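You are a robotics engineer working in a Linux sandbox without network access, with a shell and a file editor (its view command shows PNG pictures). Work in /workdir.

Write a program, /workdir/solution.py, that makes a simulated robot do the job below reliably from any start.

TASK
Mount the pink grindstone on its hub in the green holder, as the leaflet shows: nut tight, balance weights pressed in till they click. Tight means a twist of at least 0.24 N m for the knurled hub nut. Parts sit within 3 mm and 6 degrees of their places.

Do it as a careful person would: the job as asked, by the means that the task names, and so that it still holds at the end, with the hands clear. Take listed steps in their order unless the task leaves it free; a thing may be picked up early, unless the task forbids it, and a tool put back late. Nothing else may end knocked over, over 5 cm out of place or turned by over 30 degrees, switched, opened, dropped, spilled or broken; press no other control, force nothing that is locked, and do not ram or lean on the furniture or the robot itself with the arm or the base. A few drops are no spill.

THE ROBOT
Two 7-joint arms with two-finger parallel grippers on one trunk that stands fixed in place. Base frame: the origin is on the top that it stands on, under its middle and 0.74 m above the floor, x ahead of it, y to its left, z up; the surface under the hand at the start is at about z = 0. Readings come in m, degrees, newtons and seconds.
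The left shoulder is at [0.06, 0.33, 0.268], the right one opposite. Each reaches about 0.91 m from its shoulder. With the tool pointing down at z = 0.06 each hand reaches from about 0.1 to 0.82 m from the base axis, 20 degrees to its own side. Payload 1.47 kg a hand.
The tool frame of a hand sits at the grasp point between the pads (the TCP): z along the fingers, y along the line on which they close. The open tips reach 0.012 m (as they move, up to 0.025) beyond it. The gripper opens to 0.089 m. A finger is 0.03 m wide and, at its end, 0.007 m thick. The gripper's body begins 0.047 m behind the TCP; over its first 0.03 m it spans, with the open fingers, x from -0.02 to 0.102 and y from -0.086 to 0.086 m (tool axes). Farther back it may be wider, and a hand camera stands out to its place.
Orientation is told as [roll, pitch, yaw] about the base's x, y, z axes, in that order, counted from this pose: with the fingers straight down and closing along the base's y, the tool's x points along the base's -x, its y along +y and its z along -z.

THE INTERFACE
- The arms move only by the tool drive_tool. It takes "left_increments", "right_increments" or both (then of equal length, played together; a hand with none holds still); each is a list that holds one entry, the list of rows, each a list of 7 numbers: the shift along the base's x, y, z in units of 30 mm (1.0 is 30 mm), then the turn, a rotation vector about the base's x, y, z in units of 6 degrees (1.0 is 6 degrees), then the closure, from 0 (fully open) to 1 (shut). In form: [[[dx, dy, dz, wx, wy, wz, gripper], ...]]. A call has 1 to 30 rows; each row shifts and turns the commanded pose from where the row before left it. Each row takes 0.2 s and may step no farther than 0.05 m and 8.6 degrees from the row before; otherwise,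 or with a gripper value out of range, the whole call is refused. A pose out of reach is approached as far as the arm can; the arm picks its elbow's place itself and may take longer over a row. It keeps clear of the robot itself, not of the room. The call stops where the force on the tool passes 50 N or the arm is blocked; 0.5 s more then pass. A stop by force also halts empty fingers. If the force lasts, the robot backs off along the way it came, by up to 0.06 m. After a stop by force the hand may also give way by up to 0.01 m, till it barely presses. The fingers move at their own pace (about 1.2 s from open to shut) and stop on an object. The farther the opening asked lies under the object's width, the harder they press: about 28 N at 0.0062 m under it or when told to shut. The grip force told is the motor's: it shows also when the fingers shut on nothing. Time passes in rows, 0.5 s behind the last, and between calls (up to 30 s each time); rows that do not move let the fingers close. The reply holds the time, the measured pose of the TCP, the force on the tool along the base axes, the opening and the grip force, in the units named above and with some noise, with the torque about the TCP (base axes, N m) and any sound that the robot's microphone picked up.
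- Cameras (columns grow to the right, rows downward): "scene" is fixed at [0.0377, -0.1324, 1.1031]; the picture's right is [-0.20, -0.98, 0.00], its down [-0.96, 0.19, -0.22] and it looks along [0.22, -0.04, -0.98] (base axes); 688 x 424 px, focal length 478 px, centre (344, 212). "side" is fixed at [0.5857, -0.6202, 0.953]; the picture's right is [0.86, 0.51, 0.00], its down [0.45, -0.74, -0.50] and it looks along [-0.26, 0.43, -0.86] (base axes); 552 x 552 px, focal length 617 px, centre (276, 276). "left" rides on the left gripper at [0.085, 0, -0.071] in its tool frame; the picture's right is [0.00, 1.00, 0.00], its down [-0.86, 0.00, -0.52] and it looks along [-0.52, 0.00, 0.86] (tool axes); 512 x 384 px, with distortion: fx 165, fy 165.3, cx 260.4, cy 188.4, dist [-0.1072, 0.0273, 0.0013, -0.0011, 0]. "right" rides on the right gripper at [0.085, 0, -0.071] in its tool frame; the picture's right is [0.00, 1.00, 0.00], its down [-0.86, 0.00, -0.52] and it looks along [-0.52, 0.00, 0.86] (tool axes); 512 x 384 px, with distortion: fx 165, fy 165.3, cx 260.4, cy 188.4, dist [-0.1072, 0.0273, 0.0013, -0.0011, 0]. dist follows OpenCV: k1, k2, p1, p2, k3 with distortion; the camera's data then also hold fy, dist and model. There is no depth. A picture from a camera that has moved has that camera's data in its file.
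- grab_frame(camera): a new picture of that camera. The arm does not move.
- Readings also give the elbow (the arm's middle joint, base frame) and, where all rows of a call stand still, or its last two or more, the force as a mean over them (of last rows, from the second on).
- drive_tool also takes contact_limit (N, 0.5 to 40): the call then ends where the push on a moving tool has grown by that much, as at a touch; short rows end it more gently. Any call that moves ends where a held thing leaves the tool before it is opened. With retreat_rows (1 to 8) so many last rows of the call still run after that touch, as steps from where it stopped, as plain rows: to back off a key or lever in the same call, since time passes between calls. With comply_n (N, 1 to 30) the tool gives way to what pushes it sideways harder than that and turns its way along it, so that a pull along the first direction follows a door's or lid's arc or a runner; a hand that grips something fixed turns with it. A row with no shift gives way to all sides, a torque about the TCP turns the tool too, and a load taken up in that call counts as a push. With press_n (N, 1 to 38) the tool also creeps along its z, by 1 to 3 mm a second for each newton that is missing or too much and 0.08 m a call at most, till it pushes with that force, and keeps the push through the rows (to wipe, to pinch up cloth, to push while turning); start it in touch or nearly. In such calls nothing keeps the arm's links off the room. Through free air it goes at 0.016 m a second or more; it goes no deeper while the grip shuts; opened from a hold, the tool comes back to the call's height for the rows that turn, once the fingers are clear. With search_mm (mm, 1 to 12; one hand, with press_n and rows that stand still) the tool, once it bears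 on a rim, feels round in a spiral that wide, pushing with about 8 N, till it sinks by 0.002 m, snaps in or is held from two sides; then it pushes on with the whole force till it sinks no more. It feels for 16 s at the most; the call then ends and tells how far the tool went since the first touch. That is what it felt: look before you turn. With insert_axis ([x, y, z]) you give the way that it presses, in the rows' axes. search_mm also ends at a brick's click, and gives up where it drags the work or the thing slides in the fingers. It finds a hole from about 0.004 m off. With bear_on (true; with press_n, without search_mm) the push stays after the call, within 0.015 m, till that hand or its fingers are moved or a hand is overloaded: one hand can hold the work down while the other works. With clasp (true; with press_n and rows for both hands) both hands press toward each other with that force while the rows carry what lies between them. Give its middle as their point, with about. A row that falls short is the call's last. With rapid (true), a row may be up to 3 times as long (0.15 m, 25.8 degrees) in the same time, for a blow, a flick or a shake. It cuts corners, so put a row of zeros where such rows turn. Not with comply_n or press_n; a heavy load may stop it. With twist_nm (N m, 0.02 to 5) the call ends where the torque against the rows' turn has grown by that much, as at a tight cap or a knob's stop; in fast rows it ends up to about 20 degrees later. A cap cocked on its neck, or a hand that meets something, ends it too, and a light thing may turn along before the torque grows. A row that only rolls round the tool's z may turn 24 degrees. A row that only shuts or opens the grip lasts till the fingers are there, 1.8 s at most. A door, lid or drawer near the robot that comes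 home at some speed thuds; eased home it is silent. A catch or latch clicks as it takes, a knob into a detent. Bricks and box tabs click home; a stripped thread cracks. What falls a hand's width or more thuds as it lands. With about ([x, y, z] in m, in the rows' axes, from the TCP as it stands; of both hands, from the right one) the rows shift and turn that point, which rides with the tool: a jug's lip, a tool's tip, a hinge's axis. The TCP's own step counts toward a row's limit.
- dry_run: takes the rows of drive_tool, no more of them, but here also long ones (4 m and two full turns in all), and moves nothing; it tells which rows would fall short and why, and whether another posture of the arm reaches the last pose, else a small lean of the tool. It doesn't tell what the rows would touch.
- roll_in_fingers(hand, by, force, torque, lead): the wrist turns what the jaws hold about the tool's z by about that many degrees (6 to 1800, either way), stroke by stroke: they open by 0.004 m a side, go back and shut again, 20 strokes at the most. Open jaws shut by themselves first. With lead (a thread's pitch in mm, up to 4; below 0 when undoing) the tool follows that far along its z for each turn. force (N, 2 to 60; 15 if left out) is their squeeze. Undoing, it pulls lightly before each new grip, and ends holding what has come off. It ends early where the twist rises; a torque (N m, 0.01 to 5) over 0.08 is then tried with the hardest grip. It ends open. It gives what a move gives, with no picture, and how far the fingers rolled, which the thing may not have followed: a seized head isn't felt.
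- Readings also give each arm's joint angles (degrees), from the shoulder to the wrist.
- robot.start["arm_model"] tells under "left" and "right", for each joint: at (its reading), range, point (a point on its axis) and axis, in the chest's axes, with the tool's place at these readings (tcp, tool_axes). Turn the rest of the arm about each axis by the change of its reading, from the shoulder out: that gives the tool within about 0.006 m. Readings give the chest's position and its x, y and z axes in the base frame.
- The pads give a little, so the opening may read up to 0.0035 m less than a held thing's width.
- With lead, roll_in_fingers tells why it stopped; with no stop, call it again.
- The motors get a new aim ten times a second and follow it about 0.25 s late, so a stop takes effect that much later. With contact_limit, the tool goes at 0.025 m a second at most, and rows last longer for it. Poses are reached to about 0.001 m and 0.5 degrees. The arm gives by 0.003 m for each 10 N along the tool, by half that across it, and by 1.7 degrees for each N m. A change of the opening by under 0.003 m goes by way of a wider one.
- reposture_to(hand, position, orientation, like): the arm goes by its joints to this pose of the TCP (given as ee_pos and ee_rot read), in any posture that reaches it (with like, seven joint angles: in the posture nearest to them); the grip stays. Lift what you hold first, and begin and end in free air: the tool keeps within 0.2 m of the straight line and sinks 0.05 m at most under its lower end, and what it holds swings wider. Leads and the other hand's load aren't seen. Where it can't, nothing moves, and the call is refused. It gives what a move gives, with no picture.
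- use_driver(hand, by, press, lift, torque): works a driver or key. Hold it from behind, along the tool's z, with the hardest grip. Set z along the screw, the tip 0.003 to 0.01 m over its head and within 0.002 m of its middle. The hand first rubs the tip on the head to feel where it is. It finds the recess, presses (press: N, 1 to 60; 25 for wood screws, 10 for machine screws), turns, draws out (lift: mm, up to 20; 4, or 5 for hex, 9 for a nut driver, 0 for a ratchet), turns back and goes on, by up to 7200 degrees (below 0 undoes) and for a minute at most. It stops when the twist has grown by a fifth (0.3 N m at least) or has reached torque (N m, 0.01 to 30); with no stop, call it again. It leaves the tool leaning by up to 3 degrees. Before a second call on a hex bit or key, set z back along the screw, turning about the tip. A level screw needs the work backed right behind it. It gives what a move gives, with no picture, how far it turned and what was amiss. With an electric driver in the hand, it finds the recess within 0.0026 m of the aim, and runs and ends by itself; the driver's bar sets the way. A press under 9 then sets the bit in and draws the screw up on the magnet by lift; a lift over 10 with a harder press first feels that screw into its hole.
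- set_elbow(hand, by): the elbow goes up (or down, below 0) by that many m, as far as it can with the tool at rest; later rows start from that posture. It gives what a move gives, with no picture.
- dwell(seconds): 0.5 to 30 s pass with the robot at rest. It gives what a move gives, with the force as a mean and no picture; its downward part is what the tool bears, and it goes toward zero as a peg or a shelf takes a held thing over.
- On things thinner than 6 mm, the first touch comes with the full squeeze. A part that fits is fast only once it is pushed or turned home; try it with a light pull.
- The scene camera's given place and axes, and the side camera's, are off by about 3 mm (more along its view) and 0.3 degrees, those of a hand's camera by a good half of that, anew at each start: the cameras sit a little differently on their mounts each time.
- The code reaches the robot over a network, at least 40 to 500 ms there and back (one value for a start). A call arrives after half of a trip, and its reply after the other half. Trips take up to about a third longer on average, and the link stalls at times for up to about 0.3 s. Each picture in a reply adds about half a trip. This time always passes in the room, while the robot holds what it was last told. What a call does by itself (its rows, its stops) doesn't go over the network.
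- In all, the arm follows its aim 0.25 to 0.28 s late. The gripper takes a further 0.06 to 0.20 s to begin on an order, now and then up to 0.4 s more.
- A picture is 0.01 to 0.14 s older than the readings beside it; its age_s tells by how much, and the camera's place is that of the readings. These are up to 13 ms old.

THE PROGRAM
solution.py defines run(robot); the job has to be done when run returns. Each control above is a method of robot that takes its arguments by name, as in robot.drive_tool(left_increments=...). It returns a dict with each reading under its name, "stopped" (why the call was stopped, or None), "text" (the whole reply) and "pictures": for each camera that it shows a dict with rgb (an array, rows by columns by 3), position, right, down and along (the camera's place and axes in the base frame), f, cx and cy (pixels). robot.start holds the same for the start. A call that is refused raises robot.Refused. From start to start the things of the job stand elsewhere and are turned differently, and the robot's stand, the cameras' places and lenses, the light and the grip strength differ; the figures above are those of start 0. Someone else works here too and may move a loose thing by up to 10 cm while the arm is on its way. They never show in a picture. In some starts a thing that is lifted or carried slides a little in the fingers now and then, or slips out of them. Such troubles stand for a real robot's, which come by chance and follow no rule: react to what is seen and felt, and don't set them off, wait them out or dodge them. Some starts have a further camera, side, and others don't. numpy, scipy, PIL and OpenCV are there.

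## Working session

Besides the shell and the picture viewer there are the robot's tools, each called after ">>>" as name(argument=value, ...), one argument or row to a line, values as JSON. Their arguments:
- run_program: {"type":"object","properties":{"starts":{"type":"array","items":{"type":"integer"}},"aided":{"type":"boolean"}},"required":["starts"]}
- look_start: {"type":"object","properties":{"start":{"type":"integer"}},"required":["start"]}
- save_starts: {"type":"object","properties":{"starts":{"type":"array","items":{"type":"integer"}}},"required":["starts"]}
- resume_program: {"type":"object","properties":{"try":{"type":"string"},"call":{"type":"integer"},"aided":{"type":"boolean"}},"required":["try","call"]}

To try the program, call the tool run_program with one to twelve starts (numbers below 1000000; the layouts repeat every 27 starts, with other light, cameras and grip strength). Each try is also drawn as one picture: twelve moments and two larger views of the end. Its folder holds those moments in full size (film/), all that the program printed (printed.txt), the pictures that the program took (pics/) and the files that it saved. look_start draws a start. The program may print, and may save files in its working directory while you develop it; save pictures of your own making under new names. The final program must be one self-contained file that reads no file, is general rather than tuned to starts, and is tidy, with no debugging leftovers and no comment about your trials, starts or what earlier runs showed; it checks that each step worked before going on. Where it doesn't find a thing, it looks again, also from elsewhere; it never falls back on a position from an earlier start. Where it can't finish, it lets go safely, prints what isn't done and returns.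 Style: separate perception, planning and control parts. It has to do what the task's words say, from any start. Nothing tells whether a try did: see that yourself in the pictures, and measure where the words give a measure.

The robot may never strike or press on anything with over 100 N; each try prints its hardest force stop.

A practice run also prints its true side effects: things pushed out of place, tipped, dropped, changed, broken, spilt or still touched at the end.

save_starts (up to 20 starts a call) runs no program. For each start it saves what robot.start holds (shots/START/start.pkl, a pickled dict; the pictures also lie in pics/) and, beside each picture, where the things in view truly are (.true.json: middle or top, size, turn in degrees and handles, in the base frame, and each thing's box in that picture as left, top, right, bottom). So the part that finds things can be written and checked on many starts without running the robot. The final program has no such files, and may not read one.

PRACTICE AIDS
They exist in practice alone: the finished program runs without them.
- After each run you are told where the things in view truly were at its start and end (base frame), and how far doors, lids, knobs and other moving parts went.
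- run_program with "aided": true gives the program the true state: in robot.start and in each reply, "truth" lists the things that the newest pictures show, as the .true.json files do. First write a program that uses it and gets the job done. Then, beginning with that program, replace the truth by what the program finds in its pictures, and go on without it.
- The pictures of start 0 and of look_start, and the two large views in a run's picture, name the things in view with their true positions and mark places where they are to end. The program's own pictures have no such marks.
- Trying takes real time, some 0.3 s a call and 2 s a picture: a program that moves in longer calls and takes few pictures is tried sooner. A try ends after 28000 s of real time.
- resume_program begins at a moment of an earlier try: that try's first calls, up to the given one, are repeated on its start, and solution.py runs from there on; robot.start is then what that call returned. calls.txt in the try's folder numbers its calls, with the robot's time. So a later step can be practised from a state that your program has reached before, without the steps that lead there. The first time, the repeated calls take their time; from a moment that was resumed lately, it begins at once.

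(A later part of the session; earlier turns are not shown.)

```bash
cd /workdir; cat src/p5_planning.py
```

```text
# ======================================================================================
# Planning: grips, postures and ways that keep clear of everything else
# ======================================================================================

YAWS = np.arange(0.0, 360.0, 15.0)
PITCHES = (0, 15, -15, 30, -30, 45, -45)
CARRY_HEIGHT = STUD_TOP + 0.022
CRADLE_HEIGHT = STUD_TOP + 0.038
JAW_ROOM = 0.014
LIFT_OFF = 0.008
MOST_MOVED = 0.14
CRADLE_PITCH = 33.0
# How high the fingertips may meet the stone (see Cradle), each with a cost.
CRADLE_TOUCHES = ((-0.009, 0.0), (-0.005, 1.0), (0.007, 4.5))
FIXTURE_SIZES = {"crate": (0.103, 0.15, 0.103, 0.014), "block": (0.0625, 0.017, 0.011, 0.003),
                 "board": (0.08, 0.03, 0.006, 0.003)}


def part_spheres(part):
    """Points all over a part."""
    points = []
    for radius, bottom, top in part.shape.sections:
        for circle in spaced(0, radius, 0.012)[1:]:
            around = heading(spaced(0, 360, np.degrees((0.004 if circle == radius else 0.012) / circle))[1:])
            points += [around * circle + height * UP
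                       for height in (spaced(bottom, top, 0.016) if circle == radius else [top])]
    return spheres(np.vstack(points) @ part.frame.T + part.foot, 0.0)


def stand_spheres(part):
    """The rest or the peg that a part lies on."""
    around = 0.026 * heading(YAWS) if part.kind == "stone" else 0.008 * heading(YAWS[::3])
    return spheres(part.foot + np.vstack([around - 0.008 * UP, 0.3 * around]), 0.008)


def slab_spheres(place, half_x, half_y, top, radius):
    step = max(0.008, 2 * radius)
    return spheres(place.to_base(lattice(spaced(-half_x, half_x, step), spaced(-half_y, half_y, step),
                                         spaced(0, top, 0.05)[1:])), radius)


@dataclass
class Bench:
    """All that is known of the bench."""
    holder: Place
    leaflet: Place
    posts: list
    parts: list = field(default_factory=list)
    fixtures: dict = field(default_factory=dict)
    stands: list = field(default_factory=list)
    surveyed: bool = False

    def loose(self, kind=None):
        return [part for part in self.parts if not part.mounted and kind in (None, part.kind)]

    def stack(self, kind=None):
        return [part for part in self.parts if part.mounted and kind in (None, part.kind)]

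    def unmounted(self, kind):
        return COUNTS[kind] - len(self.stack(kind))

    def misses(self, kind):
        return len(self.loose(kind)) < self.unmounted(kind)

    def note(self, found):
        """Takes in newly seen loose parts; one too many of a kind counts only if it can be a known one, moved."""
        def gap(first, second):
            return level_gap(first.middle, second.middle) if first.kind == second.kind else np.inf

        unseen = [part for part in self.loose() if all(gap(part, new) > 0.012 for new in found)]
        found = sorted(found, key=lambda new: min((gap(part, new) for part in self.loose()), default=1.0) > 0.012)
        self.parts = self.stack() + unseen
        for new in found:
            if not self.misses(new.kind):
                moved = min(unseen, key=partial(gap, new), default=None)
                if moved is None or gap(moved, new) > MOST_MOVED:
                    continue
                unseen.remove(moved)
                self.parts.remove(moved)
            self.parts.append(new)
            if abs(new.foot[2] - STAND_HEIGHTS.get(new.kind, np.inf)) < 0.002:
                stand = stand_spheres(new)
                self.stands = [old for old in self.stands if level_gap(old[0], stand[0]) > 0.005] + [stand]

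    def bounds(self):
        corners = self.holder.to_base(lattice(BENCH_DEPTH, BENCH_WIDTH, [0.0]))
        return corners.min(axis=0), corners.max(axis=0)

    def open_at(self, points):
        """Where neither the leaflet nor the robot takes up the bench."""
        local = self.leaflet.to_local(points)
        free = self.covers(points, 0.02) & ((local[..., 0] < 0) | (np.abs(local[..., 1]) > LEAFLET_WIDTH / 2 + 0.01))
        for post in self.posts:
            free &= level_gap(points, post) > 0.078
        return free

    def levels(self, kind, points):
        """The heights at which a loose part may rest, each with where that is."""
        aside = level_gap(points, self.holder.origin)
        yield 0.0, np.abs(self.holder.to_local(points)[..., :2]).max(axis=-1) > PLATE_HALF
        if kind in STAND_HEIGHTS:
            yield STAND_HEIGHTS[kind], aside > PLATE_HALF
        if self.stack("stone"):
            yield UPPER_BLOTTER_SEAT, (aside > SHAPES["flange"].radius + 0.004) & (aside < SHAPES["stone"].radius)

    def covers(self, points, margin):
        local = self.holder.to_local(points)
        return ((local[..., 0] > BENCH_DEPTH[0] + margin) & (local[..., 0] < BENCH_DEPTH[1] - margin)
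                & (local[..., 1] > BENCH_WIDTH[0] + margin) & (local[..., 1] < BENCH_WIDTH[1] - margin))

    def wall_room(self, points):
        """Distance from the walls behind and to the right, and from the things on the next bench."""
        local = self.holder.to_local(points)
        return np.min([BENCH_DEPTH[1] - local[..., 0], local[..., 1] - BENCH_WIDTH[0],
                       BENCH_WIDTH[1] + 0.3 - local[..., 1]], axis=0)

    def obstacles(self, without=()):
        sheet = lattice(spaced(-LEAFLET_WIDTH / 2, LEAFLET_WIDTH / 2, 0.02), spaced(0, LEAFLET_LENGTH, 0.02))
        rows = [MAST, spheres(self.leaflet.to_base(leaflet_points(*sheet.T)), 0.014),
                slab_spheres(self.holder, PLATE_HALF, PLATE_HALF, PLATE_TOP, 0.0),
                slab_spheres(self.holder, COLLAR_HALF, COLLAR_HALF, COLLAR_TOP, 0.0),
                spheres(self.holder.to_base(lattice([-0.044, 0.044], [-0.044, 0.044], [PLATE_TOP])), 0.007)]
        rows += [slab_spheres(place, *FIXTURE_SIZES[name]) for name, place in self.fixtures.items()]
        if not self.surveyed:
            blanket = lattice(spaced(*BENCH_DEPTH, 0.04), spaced(*BENCH_WIDTH, 0.04), [0.055])
            rows.append(spheres(self.holder.to_base(blanket + np.outer(blanket[:, 0] > 0.2, 0.045 * UP)), 0.02))
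        return np.vstack(rows + self.stands + [part_spheres(part) for part in self.parts if part not in without])


@dataclass
class Stance:
    """A pose of a hand in free air, with the arm's posture there."""
    hand: str
    position: np.ndarray
    rotation: np.ndarray
    joints: np.ndarray
    cost: float = 0.0


@dataclass
class Cradle:
    """How both hands hold the stone, which is too wide for one: the open fingers slope in towards it.

    `touch` is the height of the fingertips' corners over the stone's underside. Below zero the stone
    lies on the fingers; above zero, for where there is no room beneath, they clasp its side.
    On the way to the holder the whole hold turns by `swing`.
    """
    opening: float
    touch: float
    bearings: dict
    swing: float = 0.0

    @property
    def half_angle(self):
        return np.degrees(np.arcsin(self.opening / SHAPES["stone"].grip_width))

    @property
    def underlap(self):
        return max(-self.touch, 0) * np.tan(np.radians(CRADLE_PITCH))

    @property
    def free_gap(self):
        return self.underlap + 0.005

    def pose(self, hand, foot, gap):
        """A hand's pose at `gap` from a stone."""
        bearing = self.bearings[hand]
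        rotation = tool_rotation(CRADLE_PITCH, bearing)
        reach = SHAPES["stone"].radius * np.cos(np.radians(self.half_angle)) - self.underlap + gap
        corner = [FINGER_HALF, 0.0, tip_depth(self.opening)]
        return foot + reach * heading(bearing) + self.touch * UP - rotation @ corner, rotation


def carried(foot, height=CARRY_HEIGHT):
    """The point over a place at the height at which parts are carried."""
    return foot * [1, 1, 0] + height * UP


def backing(rotations, rise):
    """The way back along the fingers that raises the hand by so much."""
    return rotations[..., 2] * rise / np.minimum(rotations[..., 2:, 2], -0.4)


def pitch_of(held):
    """The tool's pitch at which a held part is upright."""
    return np.degrees(np.arctan2(held.axis[0], -held.axis[2]))


def held_part(kind, pitch, across, height):
    """A part in the tool's axes: its axis meets the fingers' ends at `across`, at `height` over its foot."""
    axis, width = tool_rotation(pitch, 0.0).T @ UP, SHAPES[kind].grip_width
    return Part(kind, np.array([across, 0.0, tip_depth(width)]) - height * axis, axis, span=width)


def grips(part):
    """Ways to hold a part such that it can be mounted from there, each with a cost."""
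    if part.kind == "weight":
        # Near the fingers' side, and leaning away from it: the nut stands right beside the hole.
        for lean, side in itertools.product((45, 35) if part.lying else (0, 15, 28, 40), (1, -1)):
            across = FINGER_HALF - 0.005 / np.cos(np.radians(lean))
            sink = (FINGER_HALF + across) * np.sin(np.radians(lean))
            height = 0.0125 if part.lying else max(0.0105, 0.002 + sink)
            yield held_part("weight", side * lean, side * across, height), 0 if part.lying else (lean / 22) ** 2
        return
    if part.kind == "nut" and part.lying:
        yield from ((held_part("nut", pitch, 0.0, 0.004), 0) for pitch in (45, -45, 35, -35))
        return
    if part.kind == "blotter" and part.lean < 8 and abs(part.foot[2] - STAND_HEIGHTS["blotter"]) > 0.004:
        # The pads ride over card that lies flat; the fingers' bare corners, which stand farther apart, catch its edge.
        for pitch in (35, -35, 45, 25, -25):
            held = held_part("blotter", pitch, -np.sign(pitch) * FINGER_HALF, -0.0005)
            yield replace(held, span=held.span - 0.002), float(abs(pitch) < 30)
        return
    lowest = {"hub": 0.029, "flange": 0.0025, "nut": 0.005, "blotter": -min(0.004, part.foot[2] - 0.0003)}[part.kind]
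    for pitch in PITCHES:
        across = -0.009 * np.clip(pitch / 30, -1, 1)
        height = lowest + (FINGER_HALF - abs(across)) * np.sin(np.radians(abs(pitch)))
        yield held_part(part.kind, pitch, across, height), (pitch / 25) ** 2


def end_grips(part):
    """Ways to hold a lying part from end to end, near a corner of the fingers."""
    inset, length = 0.53 * part.shape.radius, part.shape.height
    for side, end in itertools.product((1, -1), repeat=2):
        foot = np.array([side * (FINGER_HALF - inset), -end * length / 2, tip_depth(length) - inset])
        yield Part(part.kind, foot, np.array([0.0, end, 0.0]), span=length), 2.5


def section_grips(part, section, lean):
    """Ways to hold a toppled part across one of its sections, such that it can be set down with the given lean."""
    shape, across = part.shape, spaced(-0.0105, 0.0105, 0.0015)[:, None]
    radius, bottom, top = section
    middle, tip = (bottom + top) / 2, tip_depth(2 * radius)
    # The fingers' corners stay over the bench in both poses, and over a wider section beneath.
    floors = [(rest, shape.rest_height(rest) + middle * np.cos(np.radians(rest))) for rest in (part.lean, lean)]
    leans, rooms = np.transpose(floors + [(0.0, middle - bottom - 0.002)] * (radius < shape.radius))
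    for slant, side in itertools.product(PITCHES, (1, -1)):
        pitch = side * ((part.lean + lean) / 2 + slant)
        tilts = np.radians(pitch - side * leans)
        camera_heights = rooms + CAMERA_IN_TOOL[0] * np.sin(tilts) + (tip - CAMERA_IN_TOOL[2]) * np.cos(tilts)
        if np.cos(tilts).min() < 0.3 or camera_heights[:2].min() < 0.03:
            continue
        sinks = FINGER_HALF * np.abs(np.sin(tilts)) + across * np.sin(tilts)
        depths = np.minimum(((rooms - 0.0015 - sinks) / np.cos(tilts)).min(axis=1), 0.008)
        best, axis = np.argmax(depths - 0.1 * np.abs(across[:, 0])), tool_rotation(pitch, 0.0).T @ UP
        if depths[best] > -0.2 * (top - bottom):
            foot = np.array([across[best, 0], 0.0, tip - depths[best]]) - middle * axis
            yield Part(part.kind, foot, axis, span=2 * radius), (slant / 25) ** 2 - 400 * min(depths[best], 0)


def bench_grips(part, lean):
    """Ways to hold a toppled part, only to set it down elsewhere with the given lean."""
    if lean == round(part.lean) == 90:
        yield from end_grips(part)
    for section in sorted({part.shape.sections[part.shape.gripped], max(part.shape.sections)}):
        yield from section_grips(part, section, lean)


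def pick_rotations(part, held):
    """Tool axes with which a part that lies as it does comes to be held in the given way."""
    if abs(held.axis[1]) > 0.7:
        return np.array([tool_rotation(pitch, azimuth(part.axis * held.axis[1]) - 90) for pitch in PITCHES])
    yaws = azimuth(part.axis) + np.array([0.0, 180.0] if part.lying else [0.0, 180.0, 15.0, 195.0, -15.0, 165.0])
    return part.frame @ tool_rotation(pitch_of(held), yaws if 10 < part.lean < 170 else YAWS)


def crowding(clearance, least=0.002):
    """The cost of passing close to something."""
    return np.where(clearance < least, np.inf, 3 * np.exp(-np.maximum(clearance - least, 0) / 0.005))


class Planner:
    def __init__(self, chains, bench):
        self.chains, self.bench = chains, bench
        self.columns = np.vstack([chain.column for chain in chains.values()])

    def obstacles(self, without=()):
        return np.vstack([self.bench.obstacles(without), self.columns])

    def obstacles_round_stack(self):
        obstacles = self.obstacles([part for part in self.bench.parts
                                    if level_gap(part.middle, self.bench.holder.origin) < 0.03])
        return obstacles[level_gap(obstacles[:, :3], self.bench.holder.origin) > 0.045]

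    def arm_spheres(self, hand, joints):
        """Spheres that hold an arm and its hand in all the given postures."""
        chain = self.chains[hand]
        tcp, tool, _, _ = chain.forward(joints)
        rows = [spheres(tcp + tool @ centre, radius) for centre, radius in (
            ([0, 0, -0.01], 0.06), ([0, 0, -0.08], 0.085), ([0, 0, -0.15], 0.06), (CAMERA_IN_TOOL, 0.045))]
        return np.vstack(rows + [chain.links(joints).reshape(-1, 4)])

    def clearance(self, hand, positions, rotations, joints, boxes, obstacles, held=None):
        """For each pose, the least distance of arm, hand and held part from the obstacles."""
        centres, halves = boxes.mean(axis=1), (boxes[:, 1] - boxes[:, 0]) / 2
        chain = self.chains[hand]
        apart = np.vstack([obstacles[level_gap(obstacles[:, :3], chain.shoulder) > 0.001],
                           spheres(self.chains[other(hand)].shoulder + np.outer([0.05, 0.2], UP), 0.14)])
        least = []
        for position, rotation, links in zip(positions, rotations, chain.links(joints)):
            local = (obstacles[:, :3] - position) @ rotation
            near = np.linalg.norm(local - [0, 0, -0.09], axis=1) - obstacles[:, 3] < 0.23
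            local, radii = local[near], obstacles[near, 3]
            beyond = np.abs(local[:, None] - centres) - halves
            gaps = [np.linalg.norm(np.maximum(beyond, 0), axis=2).min(axis=1) - radii,
< truncated 31 characters >(links, apart), self.bench.wall_room(links[:, :3]) - links[:, 3],
                    self.bench.wall_room(centres @ rotation.T + position) - 0.05]
            floors = position[2] + centres @ rotation[2] - halves @ np.abs(rotation[2])
            may_touch = (boxes[:, 0, 2] > -0.035) & (floors > -0.0015)
            gaps.append(floors + 0.05 * may_touch)
            if held is not None:
                along = (local - held.foot) @ held.axis
                aside = np.linalg.norm(np.cross(local - held.foot, held.axis), axis=1)
                gaps += [np.hypot(np.maximum(aside - radius, 0), along - np.clip(along, bottom, top)) - radii + 0.0015
                         for radius, bottom, top in held.shape.sections]
            least.append(np.concatenate(gaps).min())
        return np.array(least)

    def postures(self, hand, positions, rotations):
        """For each pose the easiest posture, and its strain."""
        chain = self.chains[hand]
        seeds = chain.seed(positions, rotations)
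        seeds = np.vstack([seeds, seeds * [1, 1, 1, 1, 1, 1, -1]])
        joints, strain = chain.solve(np.tile(positions, (2, 1)), np.tile(rotations, (2, 1, 1)), seeds)
        best = np.arange(len(positions)) + len(positions) * strain.reshape(2, -1).argmin(axis=0)
        return joints[best], strain[best]

    def stances(self, hand, positions, rotations, ways, boxes, obstacles, held=None, least=0.002):
        """The stances at `ways` from the poses from which the hand can go straight to them."""
        low, strain = self.postures(hand, positions, rotations)
        reached = np.isfinite(strain)
        if not reached.any():
            return []
        positions, rotations, ways, low, strain = (
            values[reached] for values in (positions, rotations, ways + 0 * positions, low, strain))
        high, high_strain = self.chains[hand].solve(positions + ways, rotations, low)
        room = np.min([self.clearance(hand, positions + share * ways, rotations, low + share * (high - low),
                                      boxes, obstacles, held if share > 0.1 else None)
                       for share in ((0.0, 0.12, 0.25, 0.42, 0.6, 1.0) if ways.any() else (0.0,))], axis=0)
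        costs = np.maximum(strain, high_strain) + crowding(room, least) + (np.abs(high - low).max(axis=1) / 50) ** 4
        return [Stance(hand, *entry) for entry in zip(positions + ways, rotations, high, costs) if entry[-1] < 8]

    def placings(self, hand, held, seats):
        """Stances above the seats (foot and tool yaw) from which a held part can be set down upright."""
        feet, yaws = (np.array(column) for column in zip(*seats))
        rotations, width = tool_rotation(pitch_of(held), yaws), held.span
        return self.stances(hand, feet - rotations @ held.foot, rotations, carried(feet) - feet,
                            hand_boxes(width, width + JAW_ROOM), self.obstacles_round_stack())

    def pickings(self, hand, part, held):
        rotations, width = pick_rotations(part, held), held.span
        beneath = self.bench.stack() if level_gap(part.foot, self.bench.holder.origin) < 0.012 else []
        return self.stances(hand, part.foot - rotations @ held.foot, rotations,
                            backing(rotations, max(CARRY_HEIGHT - part.foot[2], 0.05)),
                            hand_boxes(width, width + JAW_ROOM), self.obstacles([part] + beneath), held)

    def settings(self, places, hand, held):
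        """Stances from which a held part can be set down, for the first few of the places (with costs) that suit."""
        options = ([replace(stance, cost=stance.cost + cost) for stance in self.pickings(hand, place, held)]
                   for place, cost in places)
        return [stance for stances in itertools.islice(filter(None, options), 3) for stance in stances]

    def picking(self, part, ways, onward=None, spoilt=()):
        """The best stance above a part and which of the ways to grip it from there, or None.

        `onward` gives for a hand and a grip the stances that the part may go to; `spoilt` are stances that failed.
        """
        best = None
        for (held, grip_cost), hand in itertools.product(sorted(ways, key=lambda way: way[1]), HANDS):
            if best is not None and best[0].cost <= grip_cost + 0.1:
                break
            stances = [replace(stance, cost=stance.cost + 4 * failures) for stance in self.pickings(hand, part, held)
                       if (failures := sum(alike(stance, bad) for bad in spoilt)) < 2]
            later = [stance.cost for stance in onward(hand, held)] if stances and onward else [0.0]
            if stances and later:
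                stance = cheapest(stances)
                stance.cost += grip_cost + min(later)
                if best is None or stance.cost < best[0].cost:
                    best = stance, held
        return best

    def pressings(self, point, yaws, opening):
        """Stances over the stack from which the fingertips can go straight down to a point."""
        positions = np.tile(point + tip_depth(opening) * UP, (len(yaws), 1))
        return [stance for hand in HANDS for stance in self.stances(
            hand, positions, tool_rotation(0.0, yaws), carried(point) + 0.01 * UP - point,
            hand_boxes(opening, opening + JAW_ROOM), self.obstacles_round_stack())]

    def later_effort(self, part, ways):
        """The cost of taking up a part in one of the given ways once the stone is on the hub."""
        stone = Part("stone", self.bench.holder.origin + STONE_SEAT * UP, mounted=True)
        parts = [known for known in self.bench.parts if known.kind != "stone"] + [stone]
        plan = Planner(self.chains, replace(self.bench, parts=parts)).picking(part, ways)
        return plan[0].cost if plan else np.inf

    def handy_places(self, part, lean):
        """A part as it would rest with a lean at spots with room all round, and the cost of taking it from each."""
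        spots = self.bench.holder.to_base(lattice(spaced(-0.16, 0.1, 0.02), spaced(-0.3, 0.4, 0.02), [0.0]))
        obstacles = self.obstacles([part])
        room = sphere_gaps(spheres(spots, 0.0), obstacles[obstacles[:, 2] < 0.25] * [1, 1, 0, 1])
        way = level_gap(spots, self.bench.holder.origin)
        merit = np.minimum(room, 0.09) - 0.05 * (way + level_gap(spots, part.middle)) - (way < 0.17)
        places = []
        for _ in range(6):
            spot = spots[merit.argmax()]
            merit[level_gap(spots, spot) < 0.05] -= 1
            places += resting_poses(part.kind, spot, lean, 45.0)
        ways = [(held, cost + 2) for held, cost in grips(places[0])]
        ways += bench_grips(places[0], 90 if lean == 180 else 0) if lean else ()
        efforts = [self.later_effort(place, ways) for place in places]
        return [(places[index], efforts[index]) for index in np.argsort(efforts) if np.isfinite(efforts[index])]

    def swing(self, stance, centre, angle, opening):
        """The easier of the two turns by an angle about the vertical through a centre, or None."""
        boxes, obstacles, costs = hand_boxes(opening, opening + JAW_ROOM), self.obstacles_round_stack(), {}
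        for whole in (angle, -angle):
            joints, costs[whole] = stance.joints[None], 0.0
            for rotation in turn(np.outer(np.linspace(0, whole, 8), UP))[:, None]:
                pose = centre + rotation @ (stance.position - centre), rotation @ stance.rotation
                joints, strain = self.chains[stance.hand].solve(*pose, joints)
                room = self.clearance(stance.hand, *pose, joints, boxes, obstacles)
                costs[whole] = max(costs[whole], (strain + crowding(room))[0])
        best = min(costs, key=costs.get)
        return best if costs[best] < 6 else None

    def outlooks(self, hand, eyes, pitches, opening, yaws=YAWS):
        """Stances that put the hand's camera at one of the given places, the first ones for choice."""
        found = []
        for rank, eye in enumerate(eyes):
            rotations = np.vstack([tool_rotation(pitch, yaws) for pitch in pitches])
            stances = self.stances(hand, eye - rotations @ CAMERA_IN_TOOL, rotations, np.zeros(3),
                                   hand_boxes(opening, opening), self.obstacles(), least=0.012)
            found += [replace(stance, cost=stance.cost + 0.5 * rank) for stance in stances]
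            if found and cheapest(found).cost < 0.5 * (rank + 1):
                break
        return found

    def rests(self, hand):
        """Stances high up round the shoulder, with the arm drawn in more or less."""
        radii, bearings = lattice([0.27, 0.19], np.arange(-120.0, 121.0, 20.0)).T
        positions = self.chains[hand].shoulder + radii[:, None] * heading(bearings) + np.outer(0.31 - radii, UP)
        return self.stances(hand, positions, tool_rotation(0.0, bearings + 180), np.zeros(3),
                            hand_boxes(0.0, FULL_OPENING), self.obstacles(), least=0.03)

    def routes(self, start, goal, opening, held, others):
        """Lists of stances by which an arm gets to a goal with room to spare, the shortest first."""
        hand, chain = goal.hand, self.chains[goal.hand]
        obstacles, boxes = np.vstack([self.obstacles(), others]), hand_boxes(opening, opening)
        nodes, checked = [start, goal], {}

        def clear(first, second):
            if (first, second) not in checked:
                joints = sweep([nodes[first].joints, nodes[second].joints])
                positions, rotations, _, _ = chain.forward(joints)
                room = self.clearance(hand, positions, rotations, joints, boxes, obstacles, held)
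                checked[first, second] = room.min() >= min(0.015, room[0] - 0.003 if first == 0 else 1,
                                                           room[-1] - 0.003 if second == 1 else 1)
            return checked[first, second]

        if clear(0, 1):
            yield [goal]
        for end, rise in itertools.product((start, goal), (0.05, 0.12, 0.2)):
            joints, strain = chain.solve(end.position[None] + rise * UP, end.rotation[None], end.joints[None])
            if np.isfinite(strain[0]):
                nodes.append(Stance(hand, end.position + rise * UP, end.rotation, joints[0]))
        nodes += self.rests(hand)[::3]
        lengths = [[60 + np.abs(a.joints - b.joints) @ [1, 1, 1, 1, 0.5, 0.5, 0.3] for b in nodes] for a in nodes]
        ways = [(0, *vias, 1) for count in (1, 2, 3) for vias in itertools.permutations(range(2, len(nodes)), count)]
        for way in sorted(ways, key=lambda way: sum(lengths[a][b] for a, b in zip(way, way[1:]))):
            if all(clear(a, b) for a, b in zip(way, way[1:])):
                yield [nodes[index] for index in way[1:]]

    def cradle_costs(self, cradle, foot, obstacles):
        """The cost of holding the stone at a place, for each pair of the cradle's bearings."""
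        boxes, top = hand_boxes(cradle.opening, cradle.opening), carried(foot, CRADLE_HEIGHT)
        costs, links = [], []
        for hand in HANDS:
            joints, strain = self.postures(hand, *cradle.pose(hand, top, cradle.free_gap))
            room = np.inf
            for share, gap in ((1.0, cradle.free_gap), (0.4, cradle.free_gap), (0.0, cradle.free_gap), (0.0, 0.0)):
                positions, rotations = cradle.pose(hand, foot + share * (top - foot), gap)
                joints, more = self.chains[hand].solve(positions, rotations, joints)
                straight_wrist = np.clip((22 - joints[:, 5]) / 14, 0, None) ** 2
                strain = np.maximum(strain, more + straight_wrist)
                room = np.minimum(room, self.clearance(hand, positions, rotations, joints, boxes, obstacles))
            costs.append(strain + crowding(room))
            links.append(self.chains[hand].links(joints))
        between = np.array([[sphere_gaps(left, right).min() for right in links[1]] for left in links[0]])
        return costs[0][:, None] + costs[1] + crowding(between / 4)

    def cradling(self, stone, spoilt=()):
        """The best way to take the stone to the holder between both hands, or None."""
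        bearings = np.arange(0.0, 181.0, 5.0)
        seat = self.bench.holder.origin + (STONE_SEAT - 0.006) * UP
        best, best_cost = None, 17.0
        for (touch, extra), opening in itertools.product(CRADLE_TOUCHES, (0.085, 0.068, 0.052)):
            if best_cost < extra + 1.5:
                break
            cradle = Cradle(opening, touch, {"left": bearings, "right": bearings + 180})
            stance_angle = cradle.half_angle - np.abs(bearings[:, None] - bearings) / 2
            taking = (self.cradle_costs(cradle, stone.foot, self.obstacles([stone])) + extra
                      + np.where(stance_angle > 10, (np.maximum(32 - stance_angle, 0) / 12) ** 2, np.inf)
                      + np.abs(bearings[:, None] - bearings) / 20)
            for bad in spoilt:
                taking[np.abs(bearings - bad.bearings["left"]) < 12] += 4
            passing, setting = (
                np.pad(self.cradle_costs(cradle, foot, self.obstacles(self.bench.stack() + [stone])), len(bearings),
                       constant_values=np.inf) for foot in (carried((stone.foot + seat) / 2, CRADLE_HEIGHT), seat))
            for steps in range(-14, 15):
                half, whole = (slice(len(bearings) + lag, 2 * len(bearings) + lag) for lag in (steps // 2, steps))
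                costs = taking + 0.1 * passing[half, half] + setting[whole, whole] + abs(steps) / 7
                if costs.min() < best_cost:
                    left, right = bearings[list(np.unravel_index(costs.argmin(), costs.shape))]
                    best = Cradle(opening, touch, {"left": left, "right": right + 180}, 5.0 * steps)
                    best_cost = costs.min()
        return best

    def stance_at(self, hand, position, rotation):
        return Stance(hand, position, rotation, self.postures(hand, position[None], rotation[None])[0][0])


def sphere_gaps(first, second):
    """For each of the first spheres, the gap to the nearest of the second."""
    return (cdist(first[:, :3], second[:, :3]) - second[:, 3]).min(axis=1) - first[:, 3]


def sweep(postures):
    """Postures along straight ways of the joints from one to the next."""
    return np.vstack([np.linspace(a, b, 3 + int(np.abs((b - a) * [1, 1, 1, 1, 0.6, 0.6, 0.3]).max() / 4))
                      for a, b in zip(postures, postures[1:])])


def cheapest(stances):
    return min(stances, key=lambda stance: stance.cost)


def by_cost(stances, joints):
    """The stances in order of cost, with the way there from the given postures of the arms."""
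    return sorted(stances, key=lambda stance: stance.cost + np.abs(stance.joints - joints[stance.hand]).max() / 300)


def alike(first, second):
    return first.hand == second.hand and np.trace(first.rotation.T @ second.rotation) > 2.8
```

```bash
cd /workdir; cat src/p3_fit.py src/p4_find.py
```

```text
def pierced(shape, points, eye, nearest):
    """Which lines from points to the eye (part's axes) run through the part, from `nearest` of the way on."""
    rays = eye - points + 1e-12
    closest = -(points * rays)[:, :2].sum(axis=1) / (rays[:, :2] ** 2).sum(axis=1)
    hit = np.zeros(len(points), bool)
    for radius, bottom, top in shape.sections:
        ends = np.sort([(z - points[:, 2]) / rays[:, 2] for z in (bottom + 1e-5, top - 1e-5)], axis=0)
        first, last = np.clip(ends, nearest, 1)
        radii = [level_gap(points + rays * way[:, None], 0) for way in (first, last, np.clip(closest, first, last))]
        hit |= (last > first) & (radii[2] < radius - 1e-4) & (np.maximum(*radii[:2]) > shape.bore + 1e-4)
    return hit


def in_sight(view, points, kind):
    """Which points of a part are hidden neither by the robot nor, well before them, by parts of another kind."""
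    seen = view.sees(points)
    for part in view.screens:
        if part.kind != kind:
            local = (np.vstack([points, view.origin]) - part.foot) @ part.frame
            seen &= ~pierced(part.shape, local[:-1], local[-1], 0.06)
    return seen


def outline(view, part):
    """The part's edges that a view shows, in the part's axes: points and the edges' directions.

    Only steel parts show clear edges within their silhouette.
    """
    shape, frame = part.shape, part.frame
    eye = (view.origin - part.foot) @ frame
    round_sections = shape.sections[1:] if part.kind == "hub" else shape.sections
    points, directions = [], []
    for radius, bottom, top in round_sections + (((shape.bore, 0.0, shape.height),) if shape.bore else ()):
        around = heading(np.linspace(0, 360, int(np.clip(radius * 2500, 20, 90)), endpoint=False))
        for height in (bottom, top):
            points.append(around * radius + height * UP)
            directions.append(np.cross(UP, around) * (-1 if radius == shape.bore else 1) * np.sign(eye[2] - height))
        if level_gap(eye, 0) > radius != shape.bore:
            heights = spaced(bottom, top, 0.002 / max(level_gap(unit(eye), 0), 0.1))[1:-1]
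            for side in (-1, 1):
                bearing = azimuth(eye) + side * np.degrees(np.arccos(radius / level_gap(eye, 0)))
                points.append(heading(bearing) * radius + np.outer(heights, UP))
                directions.append(np.tile(side * UP, (len(heights), 1)))
    points, directions = np.vstack(points), np.vstack(directions)
    shown = ~pierced(shape, points, eye, 0.0 if part.kind in ("hub", "nut") else -1.0)
    shown &= in_sight(view, points @ frame.T + part.foot, part.kind)
    return points[shown], directions[shown]


def edge_pixels(view, points, directions):
    """Where edges lie in the picture, and their normals there."""
    pixels = view.project(points)
    along = unit(view.project(points + 1e-4 * directions) - pixels)
    return pixels, along[:, ::-1] * [-1, 1]


def edge_support(view, pixels, normals):
    """How clearly the picture shows an edge with that normal at each pixel, from 0 to 1."""
    excess = np.maximum(view.contrast(pixels, normals) - view.contrast(pixels, normals[:, ::-1] * [-1, 1]), 0)
    return excess / (excess + 0.05 * (view.sample(pixels).mean(axis=-1) + 0.2))


def seek_edges(view, points, directions, reach):
    """For each model edge, the picture's edge within `reach` pixels: where, normal and weight."""
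    pixels, normals = edge_pixels(view, points, directions)
    offsets = np.arange(-reach - 0.25, reach + 0.3, 0.25)
    profile = view.contrast(pixels[:, None] + offsets[:, None] * normals[:, None], normals[:, None])
    profile = ndimage.gaussian_filter1d(profile, 1.0, axis=1, mode="nearest")
    before, middle, after = profile[:, :-2], profile[:, 1:-1], profile[:, 2:]
    merit = middle * (middle >= before) * (middle > after) * np.exp(-0.5 * (offsets[1:-1] / reach) ** 2)
    best = np.arange(len(pixels)), merit.argmax(axis=1)
    bend = np.maximum(2 * middle[best] - before[best] - after[best], 1e-9)
    offset = offsets[1:-1][best[1]] + 0.125 * np.clip((after[best] - before[best]) / bend, -1, 1)
    found = pixels + offset[:, None] * normals
    return found, normals, edge_support(view, found, normals) * (merit[best] > 0)


def seek_outline(view, points, directions, reach):
    """As seek_edges, but all the edges shift together, which is surer from afar."""
    pixels, normals = edge_pixels(view, points, directions)
    shifts = lattice(*[spaced(-reach, reach, 0.75)] * 2)
    support = edge_support(view, pixels + shifts[:, None], normals).mean(axis=1)
    return pixels + shifts[support.argmax()], normals, np.full(len(pixels), 0.1)


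FINE_STAGES = ((seek_edges, 2.0), (seek_edges, 1.25))


def settle(model, spreads, stages):
    """Parameters near zero with which the edges of model(parameters) lie on those of the pictures."""
    spreads = np.append(spreads, 0.5)
    scaled = np.zeros(len(spreads))
    for seek, reach in stages:
        targets = [seek(*edges, reach) for edges in model((scaled * spreads)[:-1])]

        def misses(trial):
            *parameters, swell = trial * spreads
            rows = [(((view.project(points) - found) * normals).sum(axis=1) + swell) * weights
                    for (view, points, _), (found, normals, weights) in zip(model(np.array(parameters)), targets)]
            return np.concatenate(rows + [0.3 * trial * targets[0][2].max()])

        scaled = least_squares(misses, scaled, loss="cauchy", f_scale=0.3, max_nfev=12).x
    return (scaled * spreads)[:-1]


def colour_fits(views, part):
    """A blotter has the outline of both flanges, but it alone is blue."""
    if part.kind not in ("blotter", "flange"):
        return True
    points = (0.023 * heading(np.arange(0.0, 360.0, 15.0)) + part.shape.height * UP) @ part.frame.T + part.foot
    blue = np.concatenate([likeness(view.sample(view.project(points)), "blue")[in_sight(view, points, part.kind)]
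                           for view in views])
    return len(blue) == 0 or (blue.mean() > 0.45) == (part.kind == "blotter")


def fit_part(views, guesses, slides, reach, pivots=()):
    """The pose near one of the guesses whose edges the pictures show best, and how well.

    The part may shift along `slides` (by `reach` along the first two) and turn about `pivots`.
    """
    slides, pivots = np.array(slides), np.reshape(pivots, (-1, 3))
    step = min(view.pixel_size(guesses[0].middle) for view in views)
    shifts = lattice(*[spaced(-reach, reach, step)] * 2) @ slides[:2]

    def edges(part):
        found = [(view, *outline(view, part)) for view in views]
        return [(view, points @ part.frame.T + part.foot, directions @ part.frame.T)
                for view, points, directions in found if len(points) >= 8]

    def support(part, offsets):
        rows = [edge_support(view, view.project(points + offsets[:, None]), edge_pixels(view, points, directions)[1])
                for view, points, directions in edges(part)]
        return np.hstack(rows).mean(axis=1) if rows else np.zeros(len(offsets))

    scores = np.array([support(guess, shifts) for guess in guesses])
    guess, shift = np.unravel_index(scores.argmax(), scores.shape)
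    start = guesses[guess].moved(np.eye(3), shifts[shift])
    shown = edges(start)
    if not shown or not scores.any():
        return guesses[0], 0.0

    def motion(parameters):
        rotation = turn(parameters[len(slides):] @ pivots)
        return rotation, start.middle - rotation @ start.middle + parameters[:len(slides)] @ slides

    def model(parameters):
        rotation, offset = motion(parameters)
        return [(view, points @ rotation.T + offset, directions @ rotation.T) for view, points, directions in shown]

    stages = ((seek_edges, 8.0), (seek_edges, 4.0)) * (start.kind == "stone") + FINE_STAGES
    part = start.moved(*motion(settle(model, [0.003] * len(slides) + [8.0] * len(pivots), stages)))
    return part, float(support(part, np.zeros((1, 3)))[0]) if colour_fits(views, part) else 0.0


def holder_edges(view, holder):
    """The plate's silhouette and the collar's upper edge, in the holder's axes."""
    eye = holder.to_local(view.origin)
    points, directions = [], []
    for outward in heading(np.arange(0.0, 360.0, 90.0)):
        along = np.cross(UP, outward)
        for half, height in ((PLATE_HALF, PLATE_TOP * (eye @ outward < PLATE_HALF)), (COLLAR_HALF, COLLAR_TOP)):
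            points.append(half * (outward + np.outer(np.linspace(-0.8, 0.8, 14), along)) + height * UP)
            directions.append(np.tile(along, (14, 1)))
    points, directions = np.vstack(points), np.vstack(directions)
    shown = view.sees(holder.to_base(points)) & ~pierced(Shape(((0.034, 0.0, COLLAR_TOP),)), points, eye, 0.0)
    return points[shown], directions[shown]


def calibrate(views, holder):
    """The holder's exact place and each hand camera's mounting error, from pictures of the holder."""
    near = [view for view in views if view.camera in HANDS and view.pixel_size(holder.origin) < 0.0022]
    shown = [entry for entry in ((view, *holder_edges(view, holder)) for view in near) if len(entry[1]) > 40]
    if {view.camera for view, _, _ in shown} != set(HANDS):
        raise Trouble("the hands' cameras do not show the holder")

    def unpack(parameters):
        place = Place(holder.origin + [*parameters[:2], 0], holder.yaw + parameters[2])
        return place, dict(zip(HANDS, parameters[3:].reshape(2, 6)))

    def model(parameters):
        place, errors = unpack(parameters)
        for view, _, _ in shown:
            view.remount(errors[view.camera])
        return [(view, place.to_base(points), place.to_base(directions) - place.origin)
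                for view, points, directions in shown]

    stages = ((seek_outline, 10.0), (seek_edges, 3.0), (seek_outline, 4.0)) + FINE_STAGES
    parameters = settle(model, [0.01, 0.01, 5.0] + 2 * ([0.002, 0.002, 0.003] + [0.2] * 3), stages)
    support = [edge_support(edges[0], *edge_pixels(*edges)).mean() for edges in model(parameters)]
    if np.median(support) < 0.5:
        raise Trouble("the holder's edges do not fit the pictures")
    return unpack(parameters)


LEVEL = np.eye(3)[:2]
LEAST_SUPPORT = {"stone": 0.45, "blotter": 0.5, "flange": 0.42, "hub": 0.33, "nut": 0.4, "weight": 0.45}
SURE_SUPPORT = {"stone": 0.6, "blotter": 0.76, "flange": 0.65, "hub": 0.55, "nut": 0.62, "weight": 0.8}


def best_views(views, point):
    """The hand cameras' views that show a point best."""
    shown = [view for view in views
             if view.camera in HANDS and view.sees(point[None])[0] and unit(view.origin - point)[2] > 0.45]
    return sorted(shown, key=lambda view: view.pixel_size(point) / unit(view.origin - point)[2])[:3]


def leaning(part, step, most):
    """The part as it is, and turned about its middle in all directions by whole steps."""
    vectors = sorted(lattice(*[spaced(-most, most, step)] * 2) @ LEVEL, key=np.linalg.norm)
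    rotations = turn([vector for vector in vectors if np.linalg.norm(vector) < most + 1])
    return [part.moved(rotation, part.middle - rotation @ part.middle) for rotation in rotations]


def resting_poses(kind, point, lean, step=15.0):
    """A part that rests with a lean and its middle over a point, in directions that lie a step apart."""
    shape = SHAPES[kind]
    axes = turn(lean * heading(np.arange(0.0, 360.0, step if lean % 180 else 360.0))) @ UP
    return [Part(kind, point + shape.rest_height(lean) * UP - shape.height / 2 * axis * [1, 1, 0], axis)
            for axis in axes]


def fit_resting(views, poses, reach):
    """The pose, near the given ones and on their level, that the pictures show; and how clearly."""
    views = best_views(views, poses[0].middle)
    return fit_part(views, poses, LEVEL, reach, [UP]) if views else (poses[0], 0.0)


def fit_fallen(views, kind, point):
    """The pose of a part that has toppled near a point, or else lies there aslant on something; and how clearly."""
    shape, views = SHAPES[kind], best_views(views, point)
    if shape.toppled:
        poses = [pose for lean in shape.toppled for pose in resting_poses(kind, point, lean)]
        return fit_resting(views, poses, 0.007 + 0.15 * shape.height)
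    poses = [pose for height in (0.003, 0.011, 0.019, 0.027)
             for pose in leaning(Part(kind, point * [1, 1, 0] + height * UP), 13, 39) if -0.004 < pose.ground]
    return fit_part(views, poses, np.eye(3), 0.01, LEVEL) if len(views) > 1 else (poses[0], 0.0)


def find_parts(chart, kind, height, allowed):
    """The parts of a kind that rest at a height, each after a measure of how sure that is."""
    score = np.max([chart.match(name, lift=height) for name in (kind, "lying " + kind) if name in PATTERNS], axis=0)
    found, least = [], LEAST_SUPPORT[kind]
    for point, value in chart.peaks(np.where(allowed, score, -1), 0.2, COUNTS[kind] + 3):
        part, support = fit_resting(chart.views, [Part(kind, point + height * UP)], 0.009)
        if support < SURE_SUPPORT[kind]:
            fallen, more = fit_fallen(chart.views, kind, point + height * UP)
            part, support = (fallen, more - 0.05) if more - 0.05 > support else (part, support)
        if support > least:
            found.append((support + 0.3 * value, part))
    return found


def find_fixtures(bench, views):
    chart = Chart(views, *bench.bounds(), 0.003)
    allowed, any_yaw = bench.covers(chart.points, 0.06), np.arange(0.0, 180.0, 6.0)
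    yaws = {"crate": bench.holder.yaw + np.array([0, 90]), "block": any_yaw, "board": any_yaw}
    found = {name: chart.best_place(name, yaws[name], allowed) for name in yaws}
    return {name: place for name, (place, score) in found.items() if score > 0.3}


def find_loose_parts(bench, views, low, high):
    """The parts that the views show within a rectangle, as many as are still to be mounted."""
    chart = Chart(views, low, high, 0.002)
    allowed, parts = bench.open_at(chart.points), []
    for kind in COUNTS:
        wanted = len(parts) + bench.unmounted(kind)
        found = [entry for height, level in bench.levels(kind, chart.points) if wanted > len(parts)
                 for entry in find_parts(chart, kind, height, allowed & level)]
        for _, part in sorted(found, key=lambda entry: -entry[0]):
            apart = all(level_gap(part.middle, known.middle) > 0.011 for known in parts)
            if len(parts) < wanted and apart and bench.open_at(part.middle):
                parts.append(part)
                allowed &= level_gap(chart.points, part.middle) > min(part.shape.radius + 0.004, 0.045)
    return parts


def fit_held(views, part, closing):
    """A part between fingers that close along the given line, after it may have slid down in them."""
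    slides = [UP, 0.15 * closing]
    _, unmoved = fit_part(views, [part], 0.2 * np.array(slides), 0.004)
    slid, support = fit_part(views, [part.moved(np.eye(3), -0.006 * UP)], slides, 0.007)
    return (slid, support) if support > unmoved + 0.05 else (part, unmoved)


def fit_stacked(views, kind, origin, heights):
    """The pose of a part on or near the holder's axis: upright at one of the heights, or caught at a slant."""
    fits = [fit_part(views, [Part(kind, origin + height * UP) for height in heights], np.eye(3), 0.008, LEVEL)]
    if fits[0][1] < SURE_SUPPORT[kind]:
        caught = {"hub": COLLAR_TOP, "nut": STUD_TOP}.get(kind, SPIGOT_TOP) - 0.003
        slanted = [pose for height in (caught, caught - 0.008)
                   for pose in leaning(Part(kind, origin + height * UP), 10, 40 if kind == "blotter" else 30)]
        fits.append(fit_part(views, slanted, np.eye(3), 0.008, LEVEL))
    return max(fits, key=lambda fit: fit[1])


def find_holes(views, flange):
    """The middles of the flange's three holes, and how clearly they show."""
    angles, around = np.arange(0.0, 120.0, 0.5), heading(np.arange(0.0, 360.0, 20.0))
    middles = flange.foot + flange.shape.height * UP + HOLE_CIRCLE * heading(angles[:, None] + [0, 120, 240])
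    points = middles[:, :, None] + np.vstack([0.003 * around, 0.0038 * around])
    directions = np.broadcast_to(np.cross(UP, np.tile(around, (2, 1))), points.shape).reshape(-1, 3)
    points, total, count = points.reshape(-1, 3), 0.0, 1.0
    for view in views:
        seen = in_sight(view, points, "flange").reshape(len(angles), -1)
        total += (seen * edge_support(view, *edge_pixels(view, points, directions)).reshape(seen.shape)).sum(axis=1)
        count += seen.sum(axis=1)
    support = ndimage.gaussian_filter1d(total / count, 3, mode="wrap")
    return middles[support.argmax()], support.max() - np.median(support)
```

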